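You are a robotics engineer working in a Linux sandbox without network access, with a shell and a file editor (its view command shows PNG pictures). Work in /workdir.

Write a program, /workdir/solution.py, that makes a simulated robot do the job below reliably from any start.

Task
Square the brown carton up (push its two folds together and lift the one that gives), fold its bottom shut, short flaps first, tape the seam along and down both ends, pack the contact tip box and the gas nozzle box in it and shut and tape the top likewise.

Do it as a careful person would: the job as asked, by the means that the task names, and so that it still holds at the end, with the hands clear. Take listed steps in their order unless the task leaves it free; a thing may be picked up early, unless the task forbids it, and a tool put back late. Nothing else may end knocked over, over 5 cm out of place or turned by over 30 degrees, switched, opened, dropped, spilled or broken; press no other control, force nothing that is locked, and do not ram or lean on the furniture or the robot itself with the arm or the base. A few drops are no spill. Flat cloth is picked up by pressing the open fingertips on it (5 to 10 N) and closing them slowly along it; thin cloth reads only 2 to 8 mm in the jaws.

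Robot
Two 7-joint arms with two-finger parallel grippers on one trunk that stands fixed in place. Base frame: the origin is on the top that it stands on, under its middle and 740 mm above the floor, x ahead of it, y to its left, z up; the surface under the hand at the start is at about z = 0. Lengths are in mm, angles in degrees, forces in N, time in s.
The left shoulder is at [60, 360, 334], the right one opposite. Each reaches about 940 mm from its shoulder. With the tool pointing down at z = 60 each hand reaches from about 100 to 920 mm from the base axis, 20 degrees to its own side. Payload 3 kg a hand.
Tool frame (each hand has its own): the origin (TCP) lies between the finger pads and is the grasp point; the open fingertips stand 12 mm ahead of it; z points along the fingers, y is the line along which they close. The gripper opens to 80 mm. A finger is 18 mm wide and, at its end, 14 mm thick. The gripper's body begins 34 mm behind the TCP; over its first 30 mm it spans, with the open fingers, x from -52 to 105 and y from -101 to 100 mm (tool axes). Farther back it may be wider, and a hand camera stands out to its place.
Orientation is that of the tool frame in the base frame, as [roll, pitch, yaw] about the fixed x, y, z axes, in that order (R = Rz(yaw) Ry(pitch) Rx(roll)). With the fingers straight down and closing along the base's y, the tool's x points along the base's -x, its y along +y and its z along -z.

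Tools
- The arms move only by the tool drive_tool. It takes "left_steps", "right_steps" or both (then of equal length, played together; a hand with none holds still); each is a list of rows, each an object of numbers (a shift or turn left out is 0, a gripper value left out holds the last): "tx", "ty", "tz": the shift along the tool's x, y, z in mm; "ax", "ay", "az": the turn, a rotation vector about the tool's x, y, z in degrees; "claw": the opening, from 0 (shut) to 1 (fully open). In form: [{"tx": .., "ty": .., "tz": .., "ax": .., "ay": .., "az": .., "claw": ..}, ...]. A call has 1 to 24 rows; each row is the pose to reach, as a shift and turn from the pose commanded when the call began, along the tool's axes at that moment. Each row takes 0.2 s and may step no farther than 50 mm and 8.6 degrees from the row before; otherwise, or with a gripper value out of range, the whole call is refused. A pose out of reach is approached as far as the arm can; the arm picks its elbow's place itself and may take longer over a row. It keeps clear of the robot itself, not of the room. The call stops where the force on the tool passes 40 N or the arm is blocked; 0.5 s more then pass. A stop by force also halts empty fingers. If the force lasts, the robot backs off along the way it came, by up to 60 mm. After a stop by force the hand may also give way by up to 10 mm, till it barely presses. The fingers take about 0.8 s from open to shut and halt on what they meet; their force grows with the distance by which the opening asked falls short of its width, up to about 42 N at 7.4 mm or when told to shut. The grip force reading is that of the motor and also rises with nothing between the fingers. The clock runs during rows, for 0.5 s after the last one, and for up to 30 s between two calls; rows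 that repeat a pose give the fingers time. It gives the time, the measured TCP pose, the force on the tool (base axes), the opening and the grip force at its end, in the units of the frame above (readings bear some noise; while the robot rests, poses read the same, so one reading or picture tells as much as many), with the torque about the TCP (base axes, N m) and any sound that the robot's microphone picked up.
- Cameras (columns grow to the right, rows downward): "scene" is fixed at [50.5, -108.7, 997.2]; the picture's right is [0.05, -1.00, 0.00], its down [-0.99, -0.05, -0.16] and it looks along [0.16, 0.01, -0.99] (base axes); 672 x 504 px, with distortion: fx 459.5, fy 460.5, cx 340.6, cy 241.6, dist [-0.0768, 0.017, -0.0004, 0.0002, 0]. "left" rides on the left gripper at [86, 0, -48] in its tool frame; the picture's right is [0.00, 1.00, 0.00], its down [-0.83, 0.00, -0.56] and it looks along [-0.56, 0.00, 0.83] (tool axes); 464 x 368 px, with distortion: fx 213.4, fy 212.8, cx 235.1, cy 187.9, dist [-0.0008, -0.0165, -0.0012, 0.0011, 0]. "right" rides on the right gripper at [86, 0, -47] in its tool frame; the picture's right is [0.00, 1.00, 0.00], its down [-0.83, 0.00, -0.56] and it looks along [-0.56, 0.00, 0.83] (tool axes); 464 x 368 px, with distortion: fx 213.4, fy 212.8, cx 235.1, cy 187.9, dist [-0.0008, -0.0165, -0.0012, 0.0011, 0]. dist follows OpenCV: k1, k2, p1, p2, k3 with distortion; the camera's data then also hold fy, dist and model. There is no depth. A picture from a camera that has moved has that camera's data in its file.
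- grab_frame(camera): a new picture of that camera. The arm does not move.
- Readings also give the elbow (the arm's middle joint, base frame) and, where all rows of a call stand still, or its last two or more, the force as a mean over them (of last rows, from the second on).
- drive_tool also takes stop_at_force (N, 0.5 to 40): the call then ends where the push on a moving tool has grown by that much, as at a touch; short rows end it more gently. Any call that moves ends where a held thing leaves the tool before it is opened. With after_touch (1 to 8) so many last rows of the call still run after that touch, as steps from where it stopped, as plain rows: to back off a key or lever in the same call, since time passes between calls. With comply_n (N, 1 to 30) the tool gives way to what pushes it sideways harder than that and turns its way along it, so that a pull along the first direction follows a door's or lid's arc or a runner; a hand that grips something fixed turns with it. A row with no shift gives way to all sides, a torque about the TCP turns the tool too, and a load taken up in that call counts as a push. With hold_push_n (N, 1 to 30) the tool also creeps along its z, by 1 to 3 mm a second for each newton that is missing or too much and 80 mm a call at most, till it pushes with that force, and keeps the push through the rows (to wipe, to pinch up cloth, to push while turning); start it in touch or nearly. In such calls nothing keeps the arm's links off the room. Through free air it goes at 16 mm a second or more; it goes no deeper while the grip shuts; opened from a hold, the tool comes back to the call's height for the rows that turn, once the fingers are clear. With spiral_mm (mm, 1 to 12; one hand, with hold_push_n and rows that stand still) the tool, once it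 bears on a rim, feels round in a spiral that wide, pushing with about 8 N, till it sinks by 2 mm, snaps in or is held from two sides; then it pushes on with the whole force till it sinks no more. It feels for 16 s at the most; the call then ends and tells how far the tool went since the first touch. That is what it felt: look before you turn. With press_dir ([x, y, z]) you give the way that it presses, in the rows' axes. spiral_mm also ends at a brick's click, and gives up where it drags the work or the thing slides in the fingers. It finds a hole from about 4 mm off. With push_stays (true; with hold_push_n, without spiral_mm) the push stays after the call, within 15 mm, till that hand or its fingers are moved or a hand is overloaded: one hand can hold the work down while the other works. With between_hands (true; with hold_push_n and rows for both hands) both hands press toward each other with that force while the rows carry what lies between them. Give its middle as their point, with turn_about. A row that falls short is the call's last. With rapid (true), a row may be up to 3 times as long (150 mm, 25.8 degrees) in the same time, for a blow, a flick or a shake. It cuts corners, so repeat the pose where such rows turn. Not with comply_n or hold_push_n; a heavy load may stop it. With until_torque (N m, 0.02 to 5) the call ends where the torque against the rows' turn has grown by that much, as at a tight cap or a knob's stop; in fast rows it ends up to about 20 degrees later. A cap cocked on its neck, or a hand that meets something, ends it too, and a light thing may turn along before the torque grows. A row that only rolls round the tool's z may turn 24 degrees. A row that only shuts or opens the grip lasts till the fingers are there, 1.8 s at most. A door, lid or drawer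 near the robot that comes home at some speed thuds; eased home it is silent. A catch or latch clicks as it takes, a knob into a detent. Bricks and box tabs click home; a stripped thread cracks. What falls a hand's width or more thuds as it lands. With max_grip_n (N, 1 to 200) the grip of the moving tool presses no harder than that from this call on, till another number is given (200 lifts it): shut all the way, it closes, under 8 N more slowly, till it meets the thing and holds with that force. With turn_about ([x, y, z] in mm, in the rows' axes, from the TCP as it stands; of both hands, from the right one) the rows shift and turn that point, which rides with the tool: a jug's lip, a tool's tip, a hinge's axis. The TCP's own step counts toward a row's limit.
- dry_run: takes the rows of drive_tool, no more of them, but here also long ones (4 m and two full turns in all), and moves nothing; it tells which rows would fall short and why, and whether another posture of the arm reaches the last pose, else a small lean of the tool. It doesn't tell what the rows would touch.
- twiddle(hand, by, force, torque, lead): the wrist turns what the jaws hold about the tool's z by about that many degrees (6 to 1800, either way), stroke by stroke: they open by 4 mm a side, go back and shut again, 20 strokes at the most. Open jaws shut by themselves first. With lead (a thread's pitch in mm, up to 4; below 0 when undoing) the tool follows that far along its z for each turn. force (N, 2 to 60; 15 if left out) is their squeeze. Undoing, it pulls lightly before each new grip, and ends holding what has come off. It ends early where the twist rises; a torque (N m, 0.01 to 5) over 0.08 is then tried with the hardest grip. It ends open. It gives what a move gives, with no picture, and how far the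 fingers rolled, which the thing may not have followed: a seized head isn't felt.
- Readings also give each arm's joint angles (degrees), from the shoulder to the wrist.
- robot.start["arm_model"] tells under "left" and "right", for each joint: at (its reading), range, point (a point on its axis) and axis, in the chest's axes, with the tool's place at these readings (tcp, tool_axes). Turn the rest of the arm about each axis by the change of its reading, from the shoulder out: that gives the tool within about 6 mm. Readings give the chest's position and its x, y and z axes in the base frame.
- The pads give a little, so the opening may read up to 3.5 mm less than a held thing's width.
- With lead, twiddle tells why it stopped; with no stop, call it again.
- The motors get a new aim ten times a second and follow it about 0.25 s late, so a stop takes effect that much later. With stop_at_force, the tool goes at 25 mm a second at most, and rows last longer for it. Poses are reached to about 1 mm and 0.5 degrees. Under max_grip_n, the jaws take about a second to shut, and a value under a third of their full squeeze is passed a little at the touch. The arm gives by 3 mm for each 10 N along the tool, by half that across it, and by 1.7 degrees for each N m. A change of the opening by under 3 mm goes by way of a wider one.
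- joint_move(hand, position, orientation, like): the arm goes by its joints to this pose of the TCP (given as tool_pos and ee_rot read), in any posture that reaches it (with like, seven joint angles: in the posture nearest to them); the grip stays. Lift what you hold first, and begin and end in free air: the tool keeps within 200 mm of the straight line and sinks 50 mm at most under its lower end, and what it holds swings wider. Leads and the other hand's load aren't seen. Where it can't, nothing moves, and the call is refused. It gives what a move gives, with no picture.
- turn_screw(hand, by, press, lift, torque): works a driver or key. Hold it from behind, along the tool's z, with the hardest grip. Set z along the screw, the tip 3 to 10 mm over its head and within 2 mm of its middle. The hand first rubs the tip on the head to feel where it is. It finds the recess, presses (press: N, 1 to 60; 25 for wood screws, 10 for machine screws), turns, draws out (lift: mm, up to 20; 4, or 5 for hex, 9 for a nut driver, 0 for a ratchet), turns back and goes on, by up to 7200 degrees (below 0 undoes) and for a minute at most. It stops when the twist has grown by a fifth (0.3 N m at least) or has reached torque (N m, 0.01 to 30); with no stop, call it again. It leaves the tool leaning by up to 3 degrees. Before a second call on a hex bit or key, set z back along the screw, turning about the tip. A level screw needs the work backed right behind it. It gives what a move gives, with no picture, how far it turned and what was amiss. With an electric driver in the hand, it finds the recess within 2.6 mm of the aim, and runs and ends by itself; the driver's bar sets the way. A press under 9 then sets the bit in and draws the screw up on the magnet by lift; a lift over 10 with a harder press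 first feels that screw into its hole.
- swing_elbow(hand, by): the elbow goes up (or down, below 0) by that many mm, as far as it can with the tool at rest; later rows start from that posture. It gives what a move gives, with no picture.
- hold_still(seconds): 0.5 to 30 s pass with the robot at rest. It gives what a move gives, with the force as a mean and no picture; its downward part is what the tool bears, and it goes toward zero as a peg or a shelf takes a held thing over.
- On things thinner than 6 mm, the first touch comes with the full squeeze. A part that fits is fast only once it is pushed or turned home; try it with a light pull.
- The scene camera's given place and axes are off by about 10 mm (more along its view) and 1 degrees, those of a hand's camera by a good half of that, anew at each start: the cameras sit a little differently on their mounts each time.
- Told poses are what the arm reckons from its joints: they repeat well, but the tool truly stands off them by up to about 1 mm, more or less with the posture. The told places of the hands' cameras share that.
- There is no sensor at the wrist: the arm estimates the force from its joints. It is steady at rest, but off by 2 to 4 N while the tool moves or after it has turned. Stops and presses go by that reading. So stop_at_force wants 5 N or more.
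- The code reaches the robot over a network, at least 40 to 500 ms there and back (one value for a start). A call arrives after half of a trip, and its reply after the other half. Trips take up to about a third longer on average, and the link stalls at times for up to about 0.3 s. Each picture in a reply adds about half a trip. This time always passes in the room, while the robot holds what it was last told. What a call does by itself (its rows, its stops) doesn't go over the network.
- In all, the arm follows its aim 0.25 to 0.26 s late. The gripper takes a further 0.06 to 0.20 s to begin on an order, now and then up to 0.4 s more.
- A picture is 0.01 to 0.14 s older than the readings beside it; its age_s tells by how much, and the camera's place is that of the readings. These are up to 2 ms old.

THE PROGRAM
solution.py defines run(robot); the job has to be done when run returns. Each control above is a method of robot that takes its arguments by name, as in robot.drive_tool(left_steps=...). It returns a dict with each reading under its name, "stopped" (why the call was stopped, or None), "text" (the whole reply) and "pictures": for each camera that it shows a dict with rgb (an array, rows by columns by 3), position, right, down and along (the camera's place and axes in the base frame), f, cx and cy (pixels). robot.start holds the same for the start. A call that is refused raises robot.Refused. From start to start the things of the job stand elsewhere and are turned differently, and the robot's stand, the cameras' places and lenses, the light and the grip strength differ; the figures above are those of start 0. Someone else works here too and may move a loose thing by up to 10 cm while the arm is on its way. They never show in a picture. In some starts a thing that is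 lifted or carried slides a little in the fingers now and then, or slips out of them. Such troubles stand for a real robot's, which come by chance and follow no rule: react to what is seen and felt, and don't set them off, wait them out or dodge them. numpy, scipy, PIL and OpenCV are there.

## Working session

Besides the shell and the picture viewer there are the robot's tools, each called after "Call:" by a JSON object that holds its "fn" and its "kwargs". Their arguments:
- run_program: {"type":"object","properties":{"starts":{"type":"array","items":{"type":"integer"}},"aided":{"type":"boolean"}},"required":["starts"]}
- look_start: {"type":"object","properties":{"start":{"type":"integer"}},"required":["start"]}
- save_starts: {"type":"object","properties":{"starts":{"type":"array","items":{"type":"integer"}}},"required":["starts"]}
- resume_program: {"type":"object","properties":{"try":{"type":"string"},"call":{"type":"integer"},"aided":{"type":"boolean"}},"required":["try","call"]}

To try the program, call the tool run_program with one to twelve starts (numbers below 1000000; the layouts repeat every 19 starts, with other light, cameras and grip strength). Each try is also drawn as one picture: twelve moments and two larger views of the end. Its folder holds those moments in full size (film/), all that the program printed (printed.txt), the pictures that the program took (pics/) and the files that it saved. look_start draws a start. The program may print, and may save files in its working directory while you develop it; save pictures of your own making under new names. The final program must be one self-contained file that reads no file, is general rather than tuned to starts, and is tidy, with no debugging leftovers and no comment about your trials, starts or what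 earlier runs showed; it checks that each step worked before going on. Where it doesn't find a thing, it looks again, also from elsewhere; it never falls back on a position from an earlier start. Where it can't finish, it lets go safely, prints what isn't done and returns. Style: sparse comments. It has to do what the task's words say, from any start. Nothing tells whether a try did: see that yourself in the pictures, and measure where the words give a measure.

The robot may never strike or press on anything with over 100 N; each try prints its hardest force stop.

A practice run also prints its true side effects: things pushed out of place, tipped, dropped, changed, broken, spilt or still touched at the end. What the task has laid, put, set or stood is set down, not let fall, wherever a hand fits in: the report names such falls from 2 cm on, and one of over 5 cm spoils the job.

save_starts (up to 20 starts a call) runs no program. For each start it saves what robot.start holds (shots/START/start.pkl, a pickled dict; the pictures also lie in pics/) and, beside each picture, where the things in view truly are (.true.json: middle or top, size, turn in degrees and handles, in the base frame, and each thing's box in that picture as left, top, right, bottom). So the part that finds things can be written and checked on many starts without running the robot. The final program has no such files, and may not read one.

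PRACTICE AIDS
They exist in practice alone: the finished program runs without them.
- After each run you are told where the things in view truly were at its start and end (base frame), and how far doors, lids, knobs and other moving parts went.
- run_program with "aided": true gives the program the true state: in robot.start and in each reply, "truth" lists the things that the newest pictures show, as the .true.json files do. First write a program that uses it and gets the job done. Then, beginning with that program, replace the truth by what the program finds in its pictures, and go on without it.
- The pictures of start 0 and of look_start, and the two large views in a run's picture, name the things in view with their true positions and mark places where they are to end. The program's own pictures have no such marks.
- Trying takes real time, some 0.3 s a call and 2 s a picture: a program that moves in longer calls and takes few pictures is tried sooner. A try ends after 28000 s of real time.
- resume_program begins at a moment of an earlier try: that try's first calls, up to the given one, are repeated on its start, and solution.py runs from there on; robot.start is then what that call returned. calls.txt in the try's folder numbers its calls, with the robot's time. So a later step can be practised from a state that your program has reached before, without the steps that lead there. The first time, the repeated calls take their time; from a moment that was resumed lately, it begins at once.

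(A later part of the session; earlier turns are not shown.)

View /workdir/v/a.png

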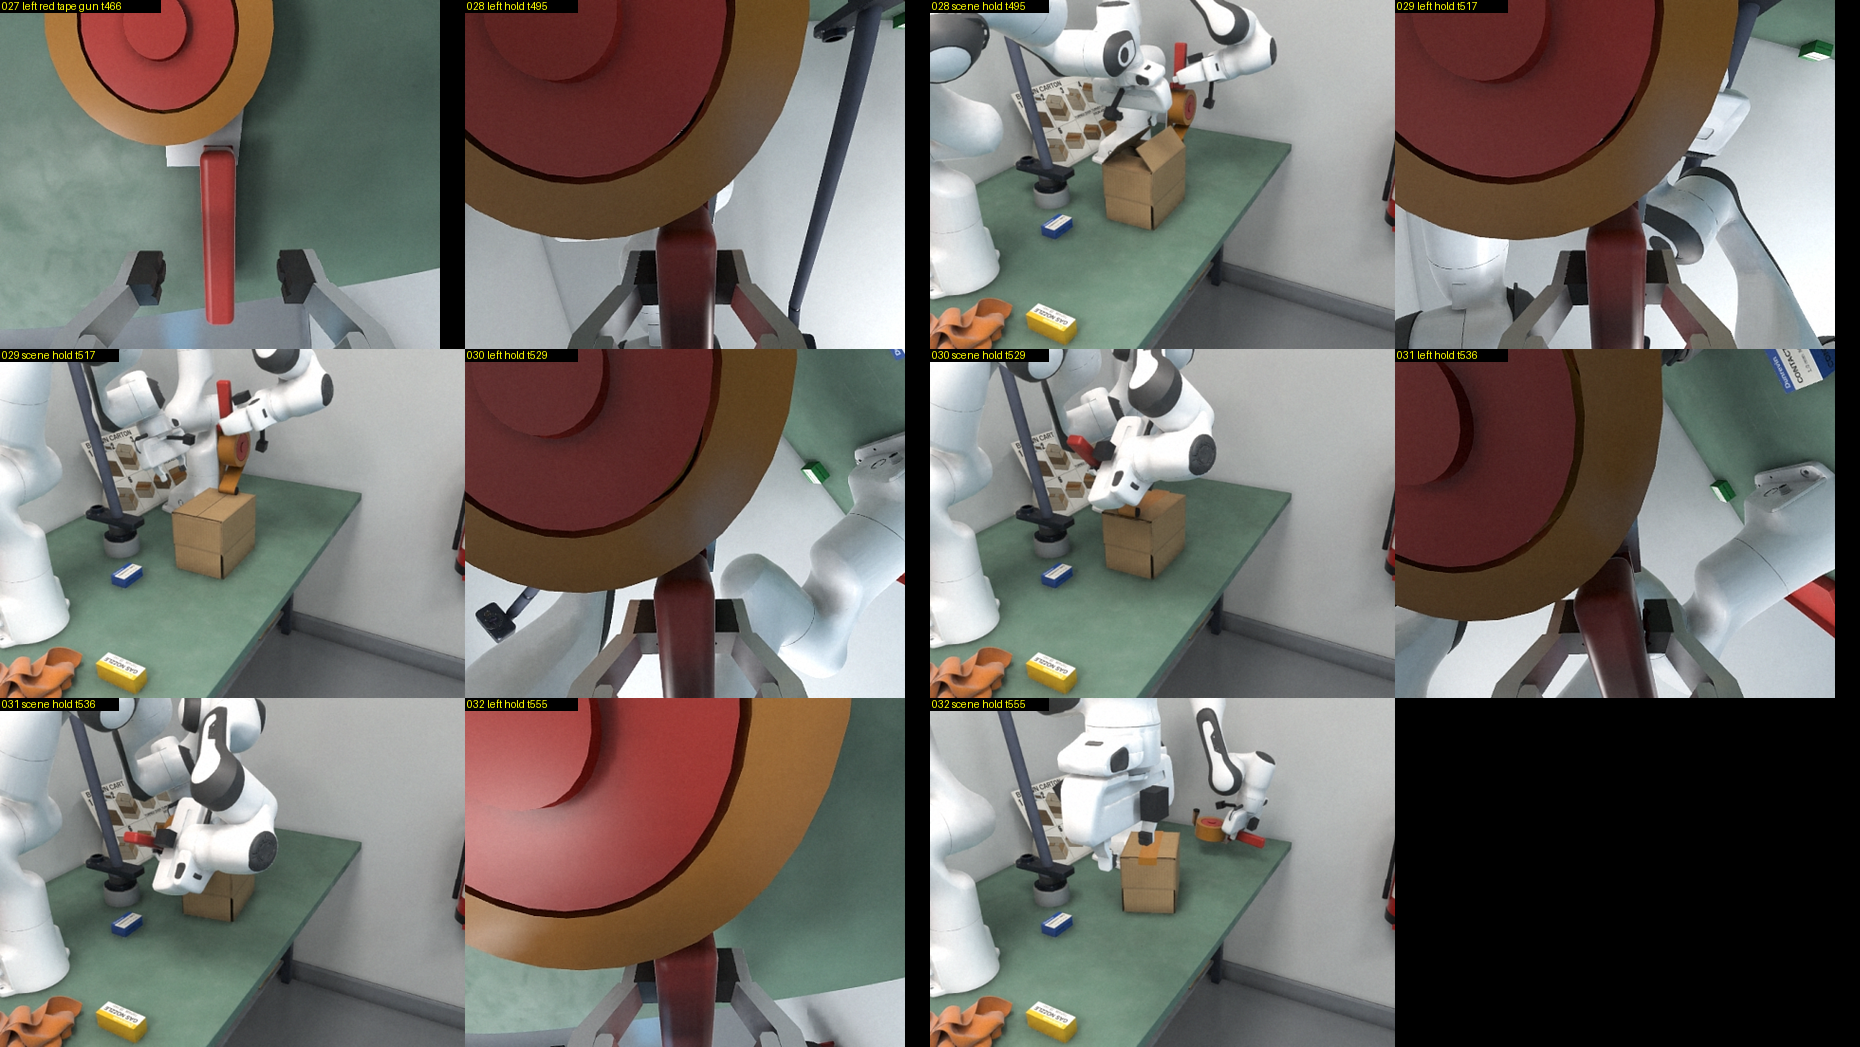

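```bash
cd /workdir; ls; wc -l src/*.py tools/*.py; cat src/a_motion.py
```

```text
exp
pics
runs
shots
solution.py
src
start0
tools
v
  225 src/a_motion.py
  273 src/b_arms.py
   47 src/d_eyes.py
  441 src/e_job.py
    8 tools/chk.py
  201 tools/dev.py
   70 tools/kin.py
   14 tools/last.py
   11 tools/layouts.py
   14 tools/lib0.py
   88 tools/lib1.py
   13 tools/lk.py
   16 tools/mont.py
   45 tools/plan.py
   47 tools/rob.py
   27 tools/vis0.py
 1540 total
import numpy as np
import cv2
from scipy.optimize import least_squares
from scipy.spatial.transform import Rotation

inv = np.linalg.inv
ARMS = ('left', 'right')
SIDE = {'left': 1, 'right': -1}
OTHER = {'left': 'right', 'right': 'left'}


class Trouble(Exception):
    pass


# ---------------------------------------------------------------- poses

def tr(x=0, y=0, z=0):
    T = np.eye(4)
    T[:3, 3] = x if np.ndim(x) else (x, y, z)
    return T


def rot(vec):
    T = np.eye(4)
    T[:3, :3] = Rotation.from_rotvec(vec, degrees=True).as_matrix()
    return T


def rx(a):
    return rot([a, 0, 0])


def ry(a):
    return rot([0, a, 0])


def rz(a):
    return rot([0, 0, a])


def sin(a):
    return np.sin(np.radians(a))


def cos(a):
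    return np.cos(np.radians(a))


def wrap(a, period=360):
    return (a + period / 2) % period - period / 2


def heading(T):
    return np.degrees(np.arctan2(T[1, 0], T[0, 0]))


def place(x, y, yaw):
    return tr(x, y, 0) @ rz(yaw)


def carry(T, points):
    return np.asarray(points, float) @ T[:3, :3].T + T[:3, 3]


def down(p, yaw, tilt=0, at=(0, 0, 0)):
    """Fingers down, camera facing yaw, hand leaning that way by tilt, tool point `at` on p."""
    return tr(p) @ rz(yaw) @ ry(180 + tilt) @ tr(-np.array(at, float))


def turn_of(T):
    return Rotation.from_matrix(T[:3, :3]).as_rotvec(degrees=True)


def gap(A, B):
    return np.linalg.norm(A[:3, 3] - B[:3, 3]), np.linalg.norm(turn_of(inv(A) @ B))


def mix(A, B, s):
    T = A @ rot(turn_of(inv(A) @ B) * s)
    T[:3, 3] = A[:3, 3] + (B[:3, 3] - A[:3, 3]) * s
    return T


def listed(w):
    return w if isinstance(w, list) else [w]


def rows_of(ways, step, turn):
    """Cuts the arms' waypoint lists into synchronous rows; the first waypoint is left out."""
    n = max(map(len, ways.values()))
    ways = {a: w + w[-1:] * (n - len(w)) for a, w in ways.items()}
    rows = {a: [] for a in ways}
    for i in range(n - 1):
        gaps = [gap(w[i], w[i + 1]) for w in ways.values()]
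        m = 1 + int(max(max(d / step, t / turn) for d, t in gaps) - 1e-6)
        for a, w in ways.items():
            rows[a] += [mix(w[i], w[i + 1], k / m) for k in range(1, m + 1)]
    return rows


# ---------------------------------------------------------------- kinematics

LOW = np.array([-164, -99, -164, 6, -164, -33, -209.])
HIGH = np.array([164, 99, 164, 174, 164, 179, 119.])
REST = np.array([-5, -15, 0, 125, 0, 70, -5.])
LINKS = ((0, 334, 0), (0, 0, -1), (0, 316, 1), (82.5, 0, 1), (-82.5, 384, -1), (0, 0, 1), (88, 0, 1))
FLANGE = tr(0, 0, 207) @ rz(180)


def shoulder(arm):
    return np.array([60, 360 * SIDE[arm], 334.])


def senses(arm):
    m = -SIDE[arm]
    return np.array([m, 1, m, -1, m, -1, m])


def frames(arm, Q):
    """The seven joint frames and the tool frame, for any stack of joint readings."""
    q = np.radians(Q) * senses(arm) + [0, 0, 0, 0, 0, np.pi, 0]
    T, out = tr(60, 360 * SIDE[arm], 0), []
    for i, (a, d, sa) in enumerate(LINKS):
        c, s, ca = np.cos(q[..., i]), np.sin(q[..., i]), 1 - abs(sa)
        A = np.zeros(q.shape[:-1] + (4, 4))
        A[..., 0, 0], A[..., 0, 1], A[..., 0, 3] = c, -s, a
        A[..., 1, 0], A[..., 1, 1], A[..., 1, 2], A[..., 1, 3] = s * ca, c * ca, -sa, -d * sa
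        A[..., 2, 0], A[..., 2, 1], A[..., 2, 2], A[..., 2, 3] = s * sa, c * sa, ca, d * ca
        A[..., 3, 3] = 1
        T = T @ A
        out.append(T)
    return np.stack(out + [T @ FLANGE], -3)


def postures(arm, T, step=6):
    """All joint solutions for a tool pose, sampled over the last joint."""
    m = -SIDE[arm]
    t = np.radians(np.arange(LOW[6] + 3, HIGH[6], step) * m)
    z7 = T[:3, 2]
    x6 = np.outer(np.sin(t), T[:3, 1]) - np.outer(np.cos(t), T[:3, 0])
    D = shoulder(arm) - (T[:3, 3] - 207 * z7 - 88 * x6)
    upper, fore = np.hypot(316, 82.5), np.hypot(384, 82.5)
    out = []
    with np.errstate(invalid='ignore', divide='ignore'):
        inner = np.arccos((upper ** 2 + fore ** 2 - (D * D).sum(1)) / (2 * upper * fore))
        q4 = np.pi + np.arctan2(82.5, 316) + np.arctan2(82.5, 384) - inner
        c4, s4 = np.cos(q4)[:, None], np.sin(q4)[:, None]
        u, w = 82.5 - 82.5 * c4 + 316 * s4, 384 + 316 * c4 + 82.5 * s4
        dx, dy = (D * x6).sum(1), -D @ z7
        for wrist in (1, -1):
            q6 = np.arctan2(dx, dy) + wrist * np.arccos(-w[:, 0] / np.hypot(dx, dy))
            c6, s6 = np.cos(q6)[:, None], np.sin(q6)[:, None]
            z5, x5 = s6 * x6 - c6 * z7, c6 * x6 + s6 * z7
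            x4 = (D + w * z5) / u
            q5 = np.arctan2(-(x4 * np.cross(z5, x5)).sum(1), (x4 * x5).sum(1))
            z3, x3 = c4 * z5 - s4 * x4, c4 * x4 + s4 * z5
            for lean in (1, -1):
                q1 = np.arctan2(lean * z3[:, 1], lean * z3[:, 0])
                q2 = lean * np.arccos(np.clip(z3[:, 2], -1, 1))
                z2 = np.stack([-np.sin(q1), np.cos(q1), 0 * q1], 1)
                q3 = np.arctan2((x3 * z2).sum(1), (x3 * np.cross(z2, z3)).sum(1))
                j6 = (1.5 * np.pi - q6) % (2 * np.pi) - np.pi / 2
                out.append(np.degrees(np.stack([q1 * m, q2, q3 * m, q4, q5 * m, j6, t * m], 1)))
    Q = np.concatenate(out)
    return Q[((Q >= LOW) & (Q <= HIGH)).all(1)]


def track(arm, Q, path):
    """How the joints follow a tool path from each posture in Q: (postures, rows, 7)."""
    Q, out = np.array(Q, float, ndmin=2), []
    for T in path:
        for _ in range(2):
            F = frames(arm, Q)
            axes = F[:, :7, :3, 2] * senses(arm)[:, None]
            Jt = np.concatenate([np.cross(axes, F[:, 7:, :3, 3] - F[:, :7, :3, 3]) / 1000, axes], -1)
            miss = Rotation.from_matrix(T[:3, :3] @ np.swapaxes(F[:, 7, :3, :3], 1, 2)).as_rotvec()
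            e = np.c_[(T[:3, 3] - F[:, 7, :3, 3]) / 1000, miss]
            step = Jt @ np.linalg.solve(np.swapaxes(Jt, 1, 2) @ Jt + 1e-5 * np.eye(6), e[..., None])
            Q = Q + np.degrees(step[..., 0])
        out.append(Q)
    return np.stack(out, 1)


def leeway(Q):
    return np.minimum(Q - LOW, HIGH - Q).min(-1)


# Spheres on the links: frame, centre, radius. From WRIST on they ride with the tool; from HAND on they are the gripper.
BALLS = np.array(
    [(2, 0, 0, -230, 62), (2, 0, 0, -160, 62), (2, 0, 0, -90, 62), (2, 30, 20, -30, 62), (3, 0, 0, -40, 60),
     (3, 0, 0, 40, 60), (3, -60, 60, 10, 60), (4, 0, 0, -280, 60), (4, 0, 10, -220, 58), (4, 0, 55, -165, 40),
     (4, 0, 80, -110, 36), (4, 0, 90, -55, 38), (4, 0, 75, 0, 52), (5, 0, 0, 0, 52), (5, 45, 0, 5, 50),
     (6, 0, 0, -36, 48), (6, 0, 0, 10, 50), (6, 0, 0, 60, 46), (7, 0, 0, -112, 42), (7, -58, 0, -124, 30)]
    + [(7, 0, y, -62, 31) for y in (-72, -36, 0, 36, 72)]
    + [(7, -38, 0, -62, 21), (7, 90, 0, -58, 20), (7, 55, 0, -84, 14), (7, 0, 47, -6, 18), (7, 0, -47, -6, 18)], float)
FORE, WRIST, HAND = 7, 15, 18
STUMP = np.array([(0, 0, 0, -284, 90), (0, 0, 0, -224, 82), (0, 0, 0, -150, 70), (0, 0, -32, -80, 64), (0, 0, -72, 0, 62),
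                  (1, 0, 0, 72, 62), (1, 0, -80, 32, 62)], float)


def balls(arm, Q, load=(), table=BALLS):
    B = np.vstack([table] + [(7, *b) for b in load])
    frame, centre = B[:, 0].astype(int), np.c_[B[:, 1:4], np.ones(len(B))]
    if arm == 'left':
        centre[np.arange(len(B)), 1 + frame % 2] *= np.where(frame < 7, -1, 1)
    return np.einsum('...ij,...j->...i', frames(arm, Q)[..., frame, :3, :], centre), B[:, 4]


def to_segment(C, a, b):
    a = np.array(a, float)
    d = np.array(b) - a
    t = np.clip((C - a) @ d / (d @ d + 1e-9), 0, 1)
    return np.linalg.norm(C - a - t[..., None] * d, axis=-1)


def to_box(C, T, half):
    q = np.abs((C - T[:3, 3]) @ T[:3, :3]) - half
    return np.linalg.norm(np.maximum(q, 0), axis=-1) + np.minimum(q.max(-1), 0)


def apart(C, R, D, S):
    """Least distance between two sets of spheres."""
    d2 = (C * C).sum(-1)[..., :, None] + (D * D).sum(-1)[..., None, :] - 2 * C @ np.swapaxes(D, -1, -2)
    return (np.sqrt(np.maximum(d2, 0)) - R[:, None] - S).min((-1, -2))
```

```bash
cd /workdir; cat src/b_arms.py
```

```text
# ---------------------------------------------------------------- moving

POSTS = (((0, 0, 0), (0, 0, 40), 55), ((-100, 0, 98), (45, 0, 98), 30), ((0, 0, 0), (-170, 0, 1000), 30),
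         ((-15, 360, 20), (60, 360, 20), 100), ((-15, -360, 20), (60, -360, 20), 100))


class Arms:
    """Plans and makes the moves. `room` and `things` are the boxes to keep clear of."""

    def __init__(self, robot):
        self.robot, self.now = robot, robot.start
        self.aim = {a: self.pose(a) for a in ARMS}
        self.load, self.shunned = {a: [] for a in ARMS}, {a: [] for a in ARMS}
        self.room, self.things, self.target = {}, {}, None
        self.bounds = np.array([[-300, -700], [740, 700.]])
        self.rng = np.random.default_rng(0)

    def pose(self, arm):
        T = tr(self.now[arm + '_tool_pos'])
        T[:3, :3] = Rotation.from_euler('xyz', self.now[arm + '_ee_rot'], degrees=True).as_matrix()
        return T

    def joints(self, arm):
        return np.array(self.now[arm + '_joint angles'], float)

    def force(self, arm):
        return np.array(self.now[arm + '_ft_force'], float)

    def width(self, arm):
        return self.now[arm + '_grip_width']

    def lag(self, arm):
        """How far the tool is held back from its aim (base axes)."""
        return self.pose(arm)[:3, 3] - self.aim[arm][:3, 3]

    def clearance(self, arm, Q, working=False, other=True):
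        """Least distance to everything else; a working hand may touch the table and its target."""
        C, R = balls(arm, Q, self.load[arm])
        n = HAND if working else len(R)
        d = np.minimum(C[..., :2] - self.bounds[0], self.bounds[1] - C[..., :2]).min(-1)
        for a, b, radius in POSTS:
            d = np.minimum(d, to_segment(C, a, b) - radius)
        for box in self.room.values():
            d = np.minimum(d, to_box(C, *box))
        d[..., :n] = np.minimum(d[..., :n], C[..., :n, 2])
        for name, boxes in self.things.items():
            m = WRIST if working and name == self.target else len(R)
            for box in boxes:
                d[..., :m] = np.minimum(d[..., :m], to_box(C[..., :m, :], *box) + 20 * (np.arange(m) >= n))
        d = np.minimum((d - R).min(-1), apart(C[..., 13:, :], R[13:], C[..., :3, :], R[:3]))
        d = np.minimum(d, apart(C[..., 9:, :], R[9:], *balls(arm, Q, table=STUMP)) - 18)
        q = self.joints(OTHER[arm])
        d = np.minimum(d, apart(C, R, *balls(OTHER[arm], q, table=STUMP)) - 22)
        return np.minimum(d, apart(C, R, *balls(OTHER[arm], q, self.load[OTHER[arm]])) - 8) if other else d

    def merit(self, arm, P, other):
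        """Worst of joint leeway (degrees) and clearance (in 2 mm) along tracked paths."""
        jump = np.abs(np.diff(P, axis=1, prepend=P[:, :1])).max((1, 2))
        return np.minimum(np.minimum(leeway(P).min(1), 35 - jump), self.clearance(arm, P, True, other).min(1) / 2)

    def options(self, arm, path, other):
        """Joint paths along a tool path, the best first."""
        Q = postures(arm, path[0])
        if len(Q):
            Q = Q[(leeway(Q) > 1) & (self.clearance(arm, Q, True, other) > -20)]
        q = self.joints(arm)
        d, t = gap(self.aim[arm], path[0])
        if d < 400 and t < 120:
            lead = track(arm, q, rows_of({arm: [self.aim[arm], path[0]]}, 30, 8)[arm])
            if leeway(lead).min() > 1:
                Q = np.vstack([Q, lead[:, -1]])
        if not len(Q):
            return np.zeros(0), np.zeros((0, len(path), 7))
        P = track(arm, Q, path)
        miss = np.abs(frames(arm, P)[..., 7, :3, 3] - np.array(path)[:, :3, 3]).max((1, 2))
        merit = np.where(miss < 3, self.merit(arm, P, other), -50)
        value = np.minimum(merit, 12 + merit / 10) - np.abs(P[:, 0] - q).max(1) / 90 * np.clip(merit / 12, 0, 1)
        for bad in self.shunned[arm]:
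            value -= 8 * (np.abs(P[:, 0] - bad).max(1) < 25)
        order = np.argsort(-value)[:40]
        return value[order] + 1, P[order]

    def choose(self, ways):
        """The postures from which the arms can best follow these ways together, and their worth."""
        rows = rows_of({a: w[:1] + w for a, w in ways.items()}, 30, 9)
        found = {a: self.options(a, rows[a], len(ways) == 1) for a in ways}
        if not all(len(v) for v, _ in found.values()):
            return -99, None
        if len(ways) == 1:
            (arm, (value, P)), = found.items()
            return value[0], {arm: P[0]}
        (lv, LP), (rv, RP) = found['left'], found['right']
        (LC, LR), (RC, RR) = balls('left', LP, self.load['left']), balls('right', RP, self.load['right'])
        best = (-99, 0, 0)
        for i in range(len(lv)):
            if lv[i] + 3 < best[0]:
                break
            room = np.minimum(apart(LC[i, :, :WRIST], LR[:WRIST], RC, RR),
                              apart(LC[i], LR, RC[:, :, :WRIST], RR[:WRIST])).min(1) / 2
            value = np.minimum(np.minimum(rv, lv[i]), room) + (np.minimum(rv, 14) + min(lv[i], 14)) / 10
            best = max(best, (value.max(), i, value.argmax()))
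        return best[0] - 1, {'left': LP[best[1]], 'right': RP[best[2]]}

    def free(self, arm, A, B, ends):
        """What share of each straight joint move from A to B stays clear; less is asked near the two ends."""
        A, B = np.broadcast_arrays(np.array(A, ndmin=2), np.array(B, ndmin=2))
        n = int(np.abs(A - B).max() / 5) + 1
        share, live = np.zeros(len(A)), np.arange(len(A))
        for first in range(1, n + 1, 4):
            s = np.arange(first, min(first + 4, n + 1)) / n
            L = A[live, None] + (B - A)[live, None] * s[:, None]
            need = np.full(L.shape[:2], 30.)
            for q, have in ends:
                need = np.minimum(need, have - 3 + np.abs(L - q).max(-1) / 3)
            count = np.cumprod(self.clearance(arm, L) >= need, 1).sum(1)
            share[live] = (first - 1 + count) / n
            live = live[count == len(s)]
            if not len(live):
                break
        return share

    def exits(self, arm, q, ends):
        """Clear ways out of a posture on which the tool rises and draws away from its shoulder."""
        T, found = frames(arm, q)[7], []
        out = (T[:3, 3] - shoulder(arm)) * [1, 1, 0]
        out /= np.linalg.norm(out)
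        for way in ((0, 0, 1), out + (0, 0, 1), out + (0, 0, .3), (1, 0, .4), -T[:3, 2]):
            P = np.vstack([q, track(arm, q, [tr(np.array(way) * d) @ T for d in range(25, 201, 25)])[0, 1::2]])
            n = np.cumprod((self.free(arm, P[:-1], P[1:], ends) == 1) & (leeway(P[1:]) > 3)).sum()
            found += [list(P[:k + 1]) for k in range(1, n + 1)]
        return found

    def route(self, arm, goal):
        """Joint waypoints to the goal, from two random trees that grow toward each other."""
        start = self.joints(arm)
        ends = [(q, self.clearance(arm, q)) for q in (start, goal)]
        if self.free(arm, start, goal, ends)[0] == 1:
            return [start, goal]
        weight = np.array([1, 1.5, 1, 1.5, .5, .5, .3])
        trees = [[[q]] + self.exits(arm, q, ends) for q in (start, goal)]
        for spread in (0, 20, 30, 30, 40, 40, 50, 50, 60, 60, 70, 70, 70):
            for tree in trees if spread else ():
                roots = [tree[i * (i % 4 > 0)] for i in self.rng.integers(len(tree), size=120)]
                A = np.array([r[-1] for r in roots])
                B = A + (REST - A) * self.rng.uniform(-1, 1, (len(A), 1)).clip(0) * [.6, 1, 1, 1, 1, 1, .2]
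                B = np.clip(B + self.rng.uniform(-1, 1, A.shape) * spread / weight.clip(.6), LOW + 8, HIGH - 8)
                share = self.free(arm, A, B, ends)
                tree += [r + [a + (b - a) * s] for r, a, b, s in zip(roots, A, B, share) if s > .3]
            tips = [np.array([r[-1] for r in tree]) for tree in trees]
            cost = [np.array([np.linalg.norm(np.diff(r, axis=0) * weight, axis=1).sum() for r in t]) for t in trees]
            total = (cost[0][:, None] + cost[1]) * 15 / max(spread, 15)
            total += np.linalg.norm((tips[0][:, None] - tips[1]) * weight, axis=-1)
            total *= self.rng.uniform(1, 1 + spread / 50, total.shape)
            I, J = np.unravel_index(np.argsort(total, axis=None)[:300], total.shape)
            ok = self.free(arm, tips[0][I], tips[1][J], ends) == 1
            if ok.any():
                way, short = trees[0][I[ok.argmax()]] + trees[1][J[ok.argmax()]][::-1], [start]
                while len(way) > 1:
                    seen = self.free(arm, way[0], way[1:], ends) == 1
                    way = way[1 + max(np.flatnonzero(seen), default=0):]
                    short.append(way[0])
                return short
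        return None

    def swing(self, arm, A, B):
        """One straight joint move, in pieces if the robot will not take it whole; False if it ends elsewhere."""
        span = np.abs(B - A).max()
        P = frames(arm, A + (B - A) * np.linspace(0, 1, 12)[:, None])[:, 7]
        p = P[:, :3, 3]
        if to_segment(p, p[0], p[-1]).max() < 150 and min(p[0, 2], p[-1, 2]) - p[:, 2].min() < 35:
            angles = Rotation.from_matrix(P[-1, :3, :3]).as_euler('xyz', degrees=True)
            try:
                self.now = self.robot.joint_move(hand=arm, position=p[-1].tolist(), orientation=angles.tolist(),
                                                 like=B.tolist())
                self.aim[arm] = P[-1] if gap(P[-1], self.pose(arm))[0] < 4 else self.pose(arm)
                span = 0
            except self.robot.Refused:
                if span < 30:
                    self.drive(**{arm: list(P[2::3])})
                    span = 0
        if span:
            return self.swing(arm, A, (A + B) / 2) and self.swing(arm, self.joints(arm), B)
        if self.now['stopped']:
            raise Trouble(f'the {arm} arm ran into something')
        return np.abs(self.joints(arm) - B).max() < 15

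    def reach(self, arm, goal):
        """Takes the arm to a posture through free air."""
        for _ in range(4):
            if np.abs(self.joints(arm) - goal).max() < 1:
                return True
            way = self.route(arm, goal)
            if way is None:
                return False
            if all(self.swing(arm, self.joints(arm), B) for B in way[1:]):
                return True
        return False

    def enter(self, goals):
        """Takes the arms to these postures, the one with more room first; a posture that fails is shunned."""
        for arm in sorted(goals, key=lambda a: -self.clearance(a, goals[a])):
            other = OTHER[arm]
            blocked = self.clearance(arm, goals[arm]) < min(20, self.clearance(arm, goals[arm], other=False))
            if blocked and np.abs(self.joints(other) - goals.get(other, REST)).max() > 15 or not self.reach(arm, goals[arm]):
                if not (self.reach(other, REST) and self.reach(arm, goals[arm]) and self.reach(other, goals.get(other, REST))):
                    self.shunned[arm].append(goals[arm])
                    return False
        return True

    def select(self, write, variants, enough=11):
        """The variant of a script that the arms follow best, its worth and their joint paths.

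        A script is a list of stages, each the arguments of a drive or a check to call; the first gives the start."""
        found = [(None, -99, None)]
        for variant in variants:
            script = write(*variant)
            ways = {a: [script[0][a]] for a in ARMS if a in script[0]}
            for stage in script[1:]:
                if not callable(stage):
                    parts = {a: listed(stage.get(a, w[-1])) for a, w in ways.items()}
                    for a, part in parts.items():
                        ways[a] += part + part[-1:] * (max(map(len, parts.values())) - len(part))
            found.append((variant, *self.choose(ways)))
            if found[-1][1] > enough:
                break
        return max(found, key=lambda f: f[1])

    def perform(self, write, variants, enough=11):
        """Plays the best variant, written anew after each check; None if a check or a drive fails."""
        for _ in range(4):
            variant, worth, plan = self.select(write, variants, enough)
            if worth < -2:
                raise Trouble('the arms cannot follow the planned move')
            script = write(*variant)
            if 'claw' in script[0]:
                self.drive(claw=script[0]['claw'], **{a: self.aim[a] for a in plan})
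            if self.enter({a: P[0] for a, P in plan.items()}):
                break
        else:
            raise Trouble('no free way for the arms')
        self.shunned = {a: [] for a in ARMS}
        for i in range(1, len(script)):
            if not (script[i]() if callable(script[i]) else self.drive(**script[i])):
                if not callable(script[i]) and not self.now['stopped']:
                    self.shunned = {a: [plan[a][0]] if a in plan else [] for a in ARMS}
                return None
            if callable(script[i]):
                script = write(*variant)
        return variant

    def drive(self, step=40, turn=8, claw=None, dwell=0, **more):
        """Drives left= and/or right= through their waypoints; False if stopped on the way."""
        ways = {a: more.pop(a) for a in ARMS if a in more}
        rows = rows_of({a: [self.aim[a]] + listed(w) for a, w in ways.items()}, step, turn)
        rows = {a: r + r[-1:] * dwell for a, r in rows.items()}
        for i in range(0, max(map(len, rows.values())), 24):
            steps = {}
            for a, r in rows.items():
                moves = [inv(self.aim[a]) @ T for T in r[i:i + 24]]
                grip = {} if claw is None else {'claw': (claw[a] if isinstance(claw, dict) else claw) / 80}
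                steps[a + '_steps'] = [dict(zip(('tx', 'ty', 'tz', 'ax', 'ay', 'az'),
                                                np.r_[D[:3, 3], turn_of(D)].tolist()), **grip) for D in moves]
            self.now = self.robot.drive_tool(**steps, **more)
            for a, r in rows.items():
                self.aim[a] = r[i:i + 24][-1]
            if self.now['stopped'] or any(gap(self.pose(a), self.aim[a])[0] > 20 for a in rows):
                self.aim.update({a: self.pose(a) for a in rows})
                return 'stop_at_force' in more
        return True

    def grip(self, arm, width, **more):
        self.drive(claw=width, **{arm: self.aim[arm]}, **more)
        return self.width(arm)
```

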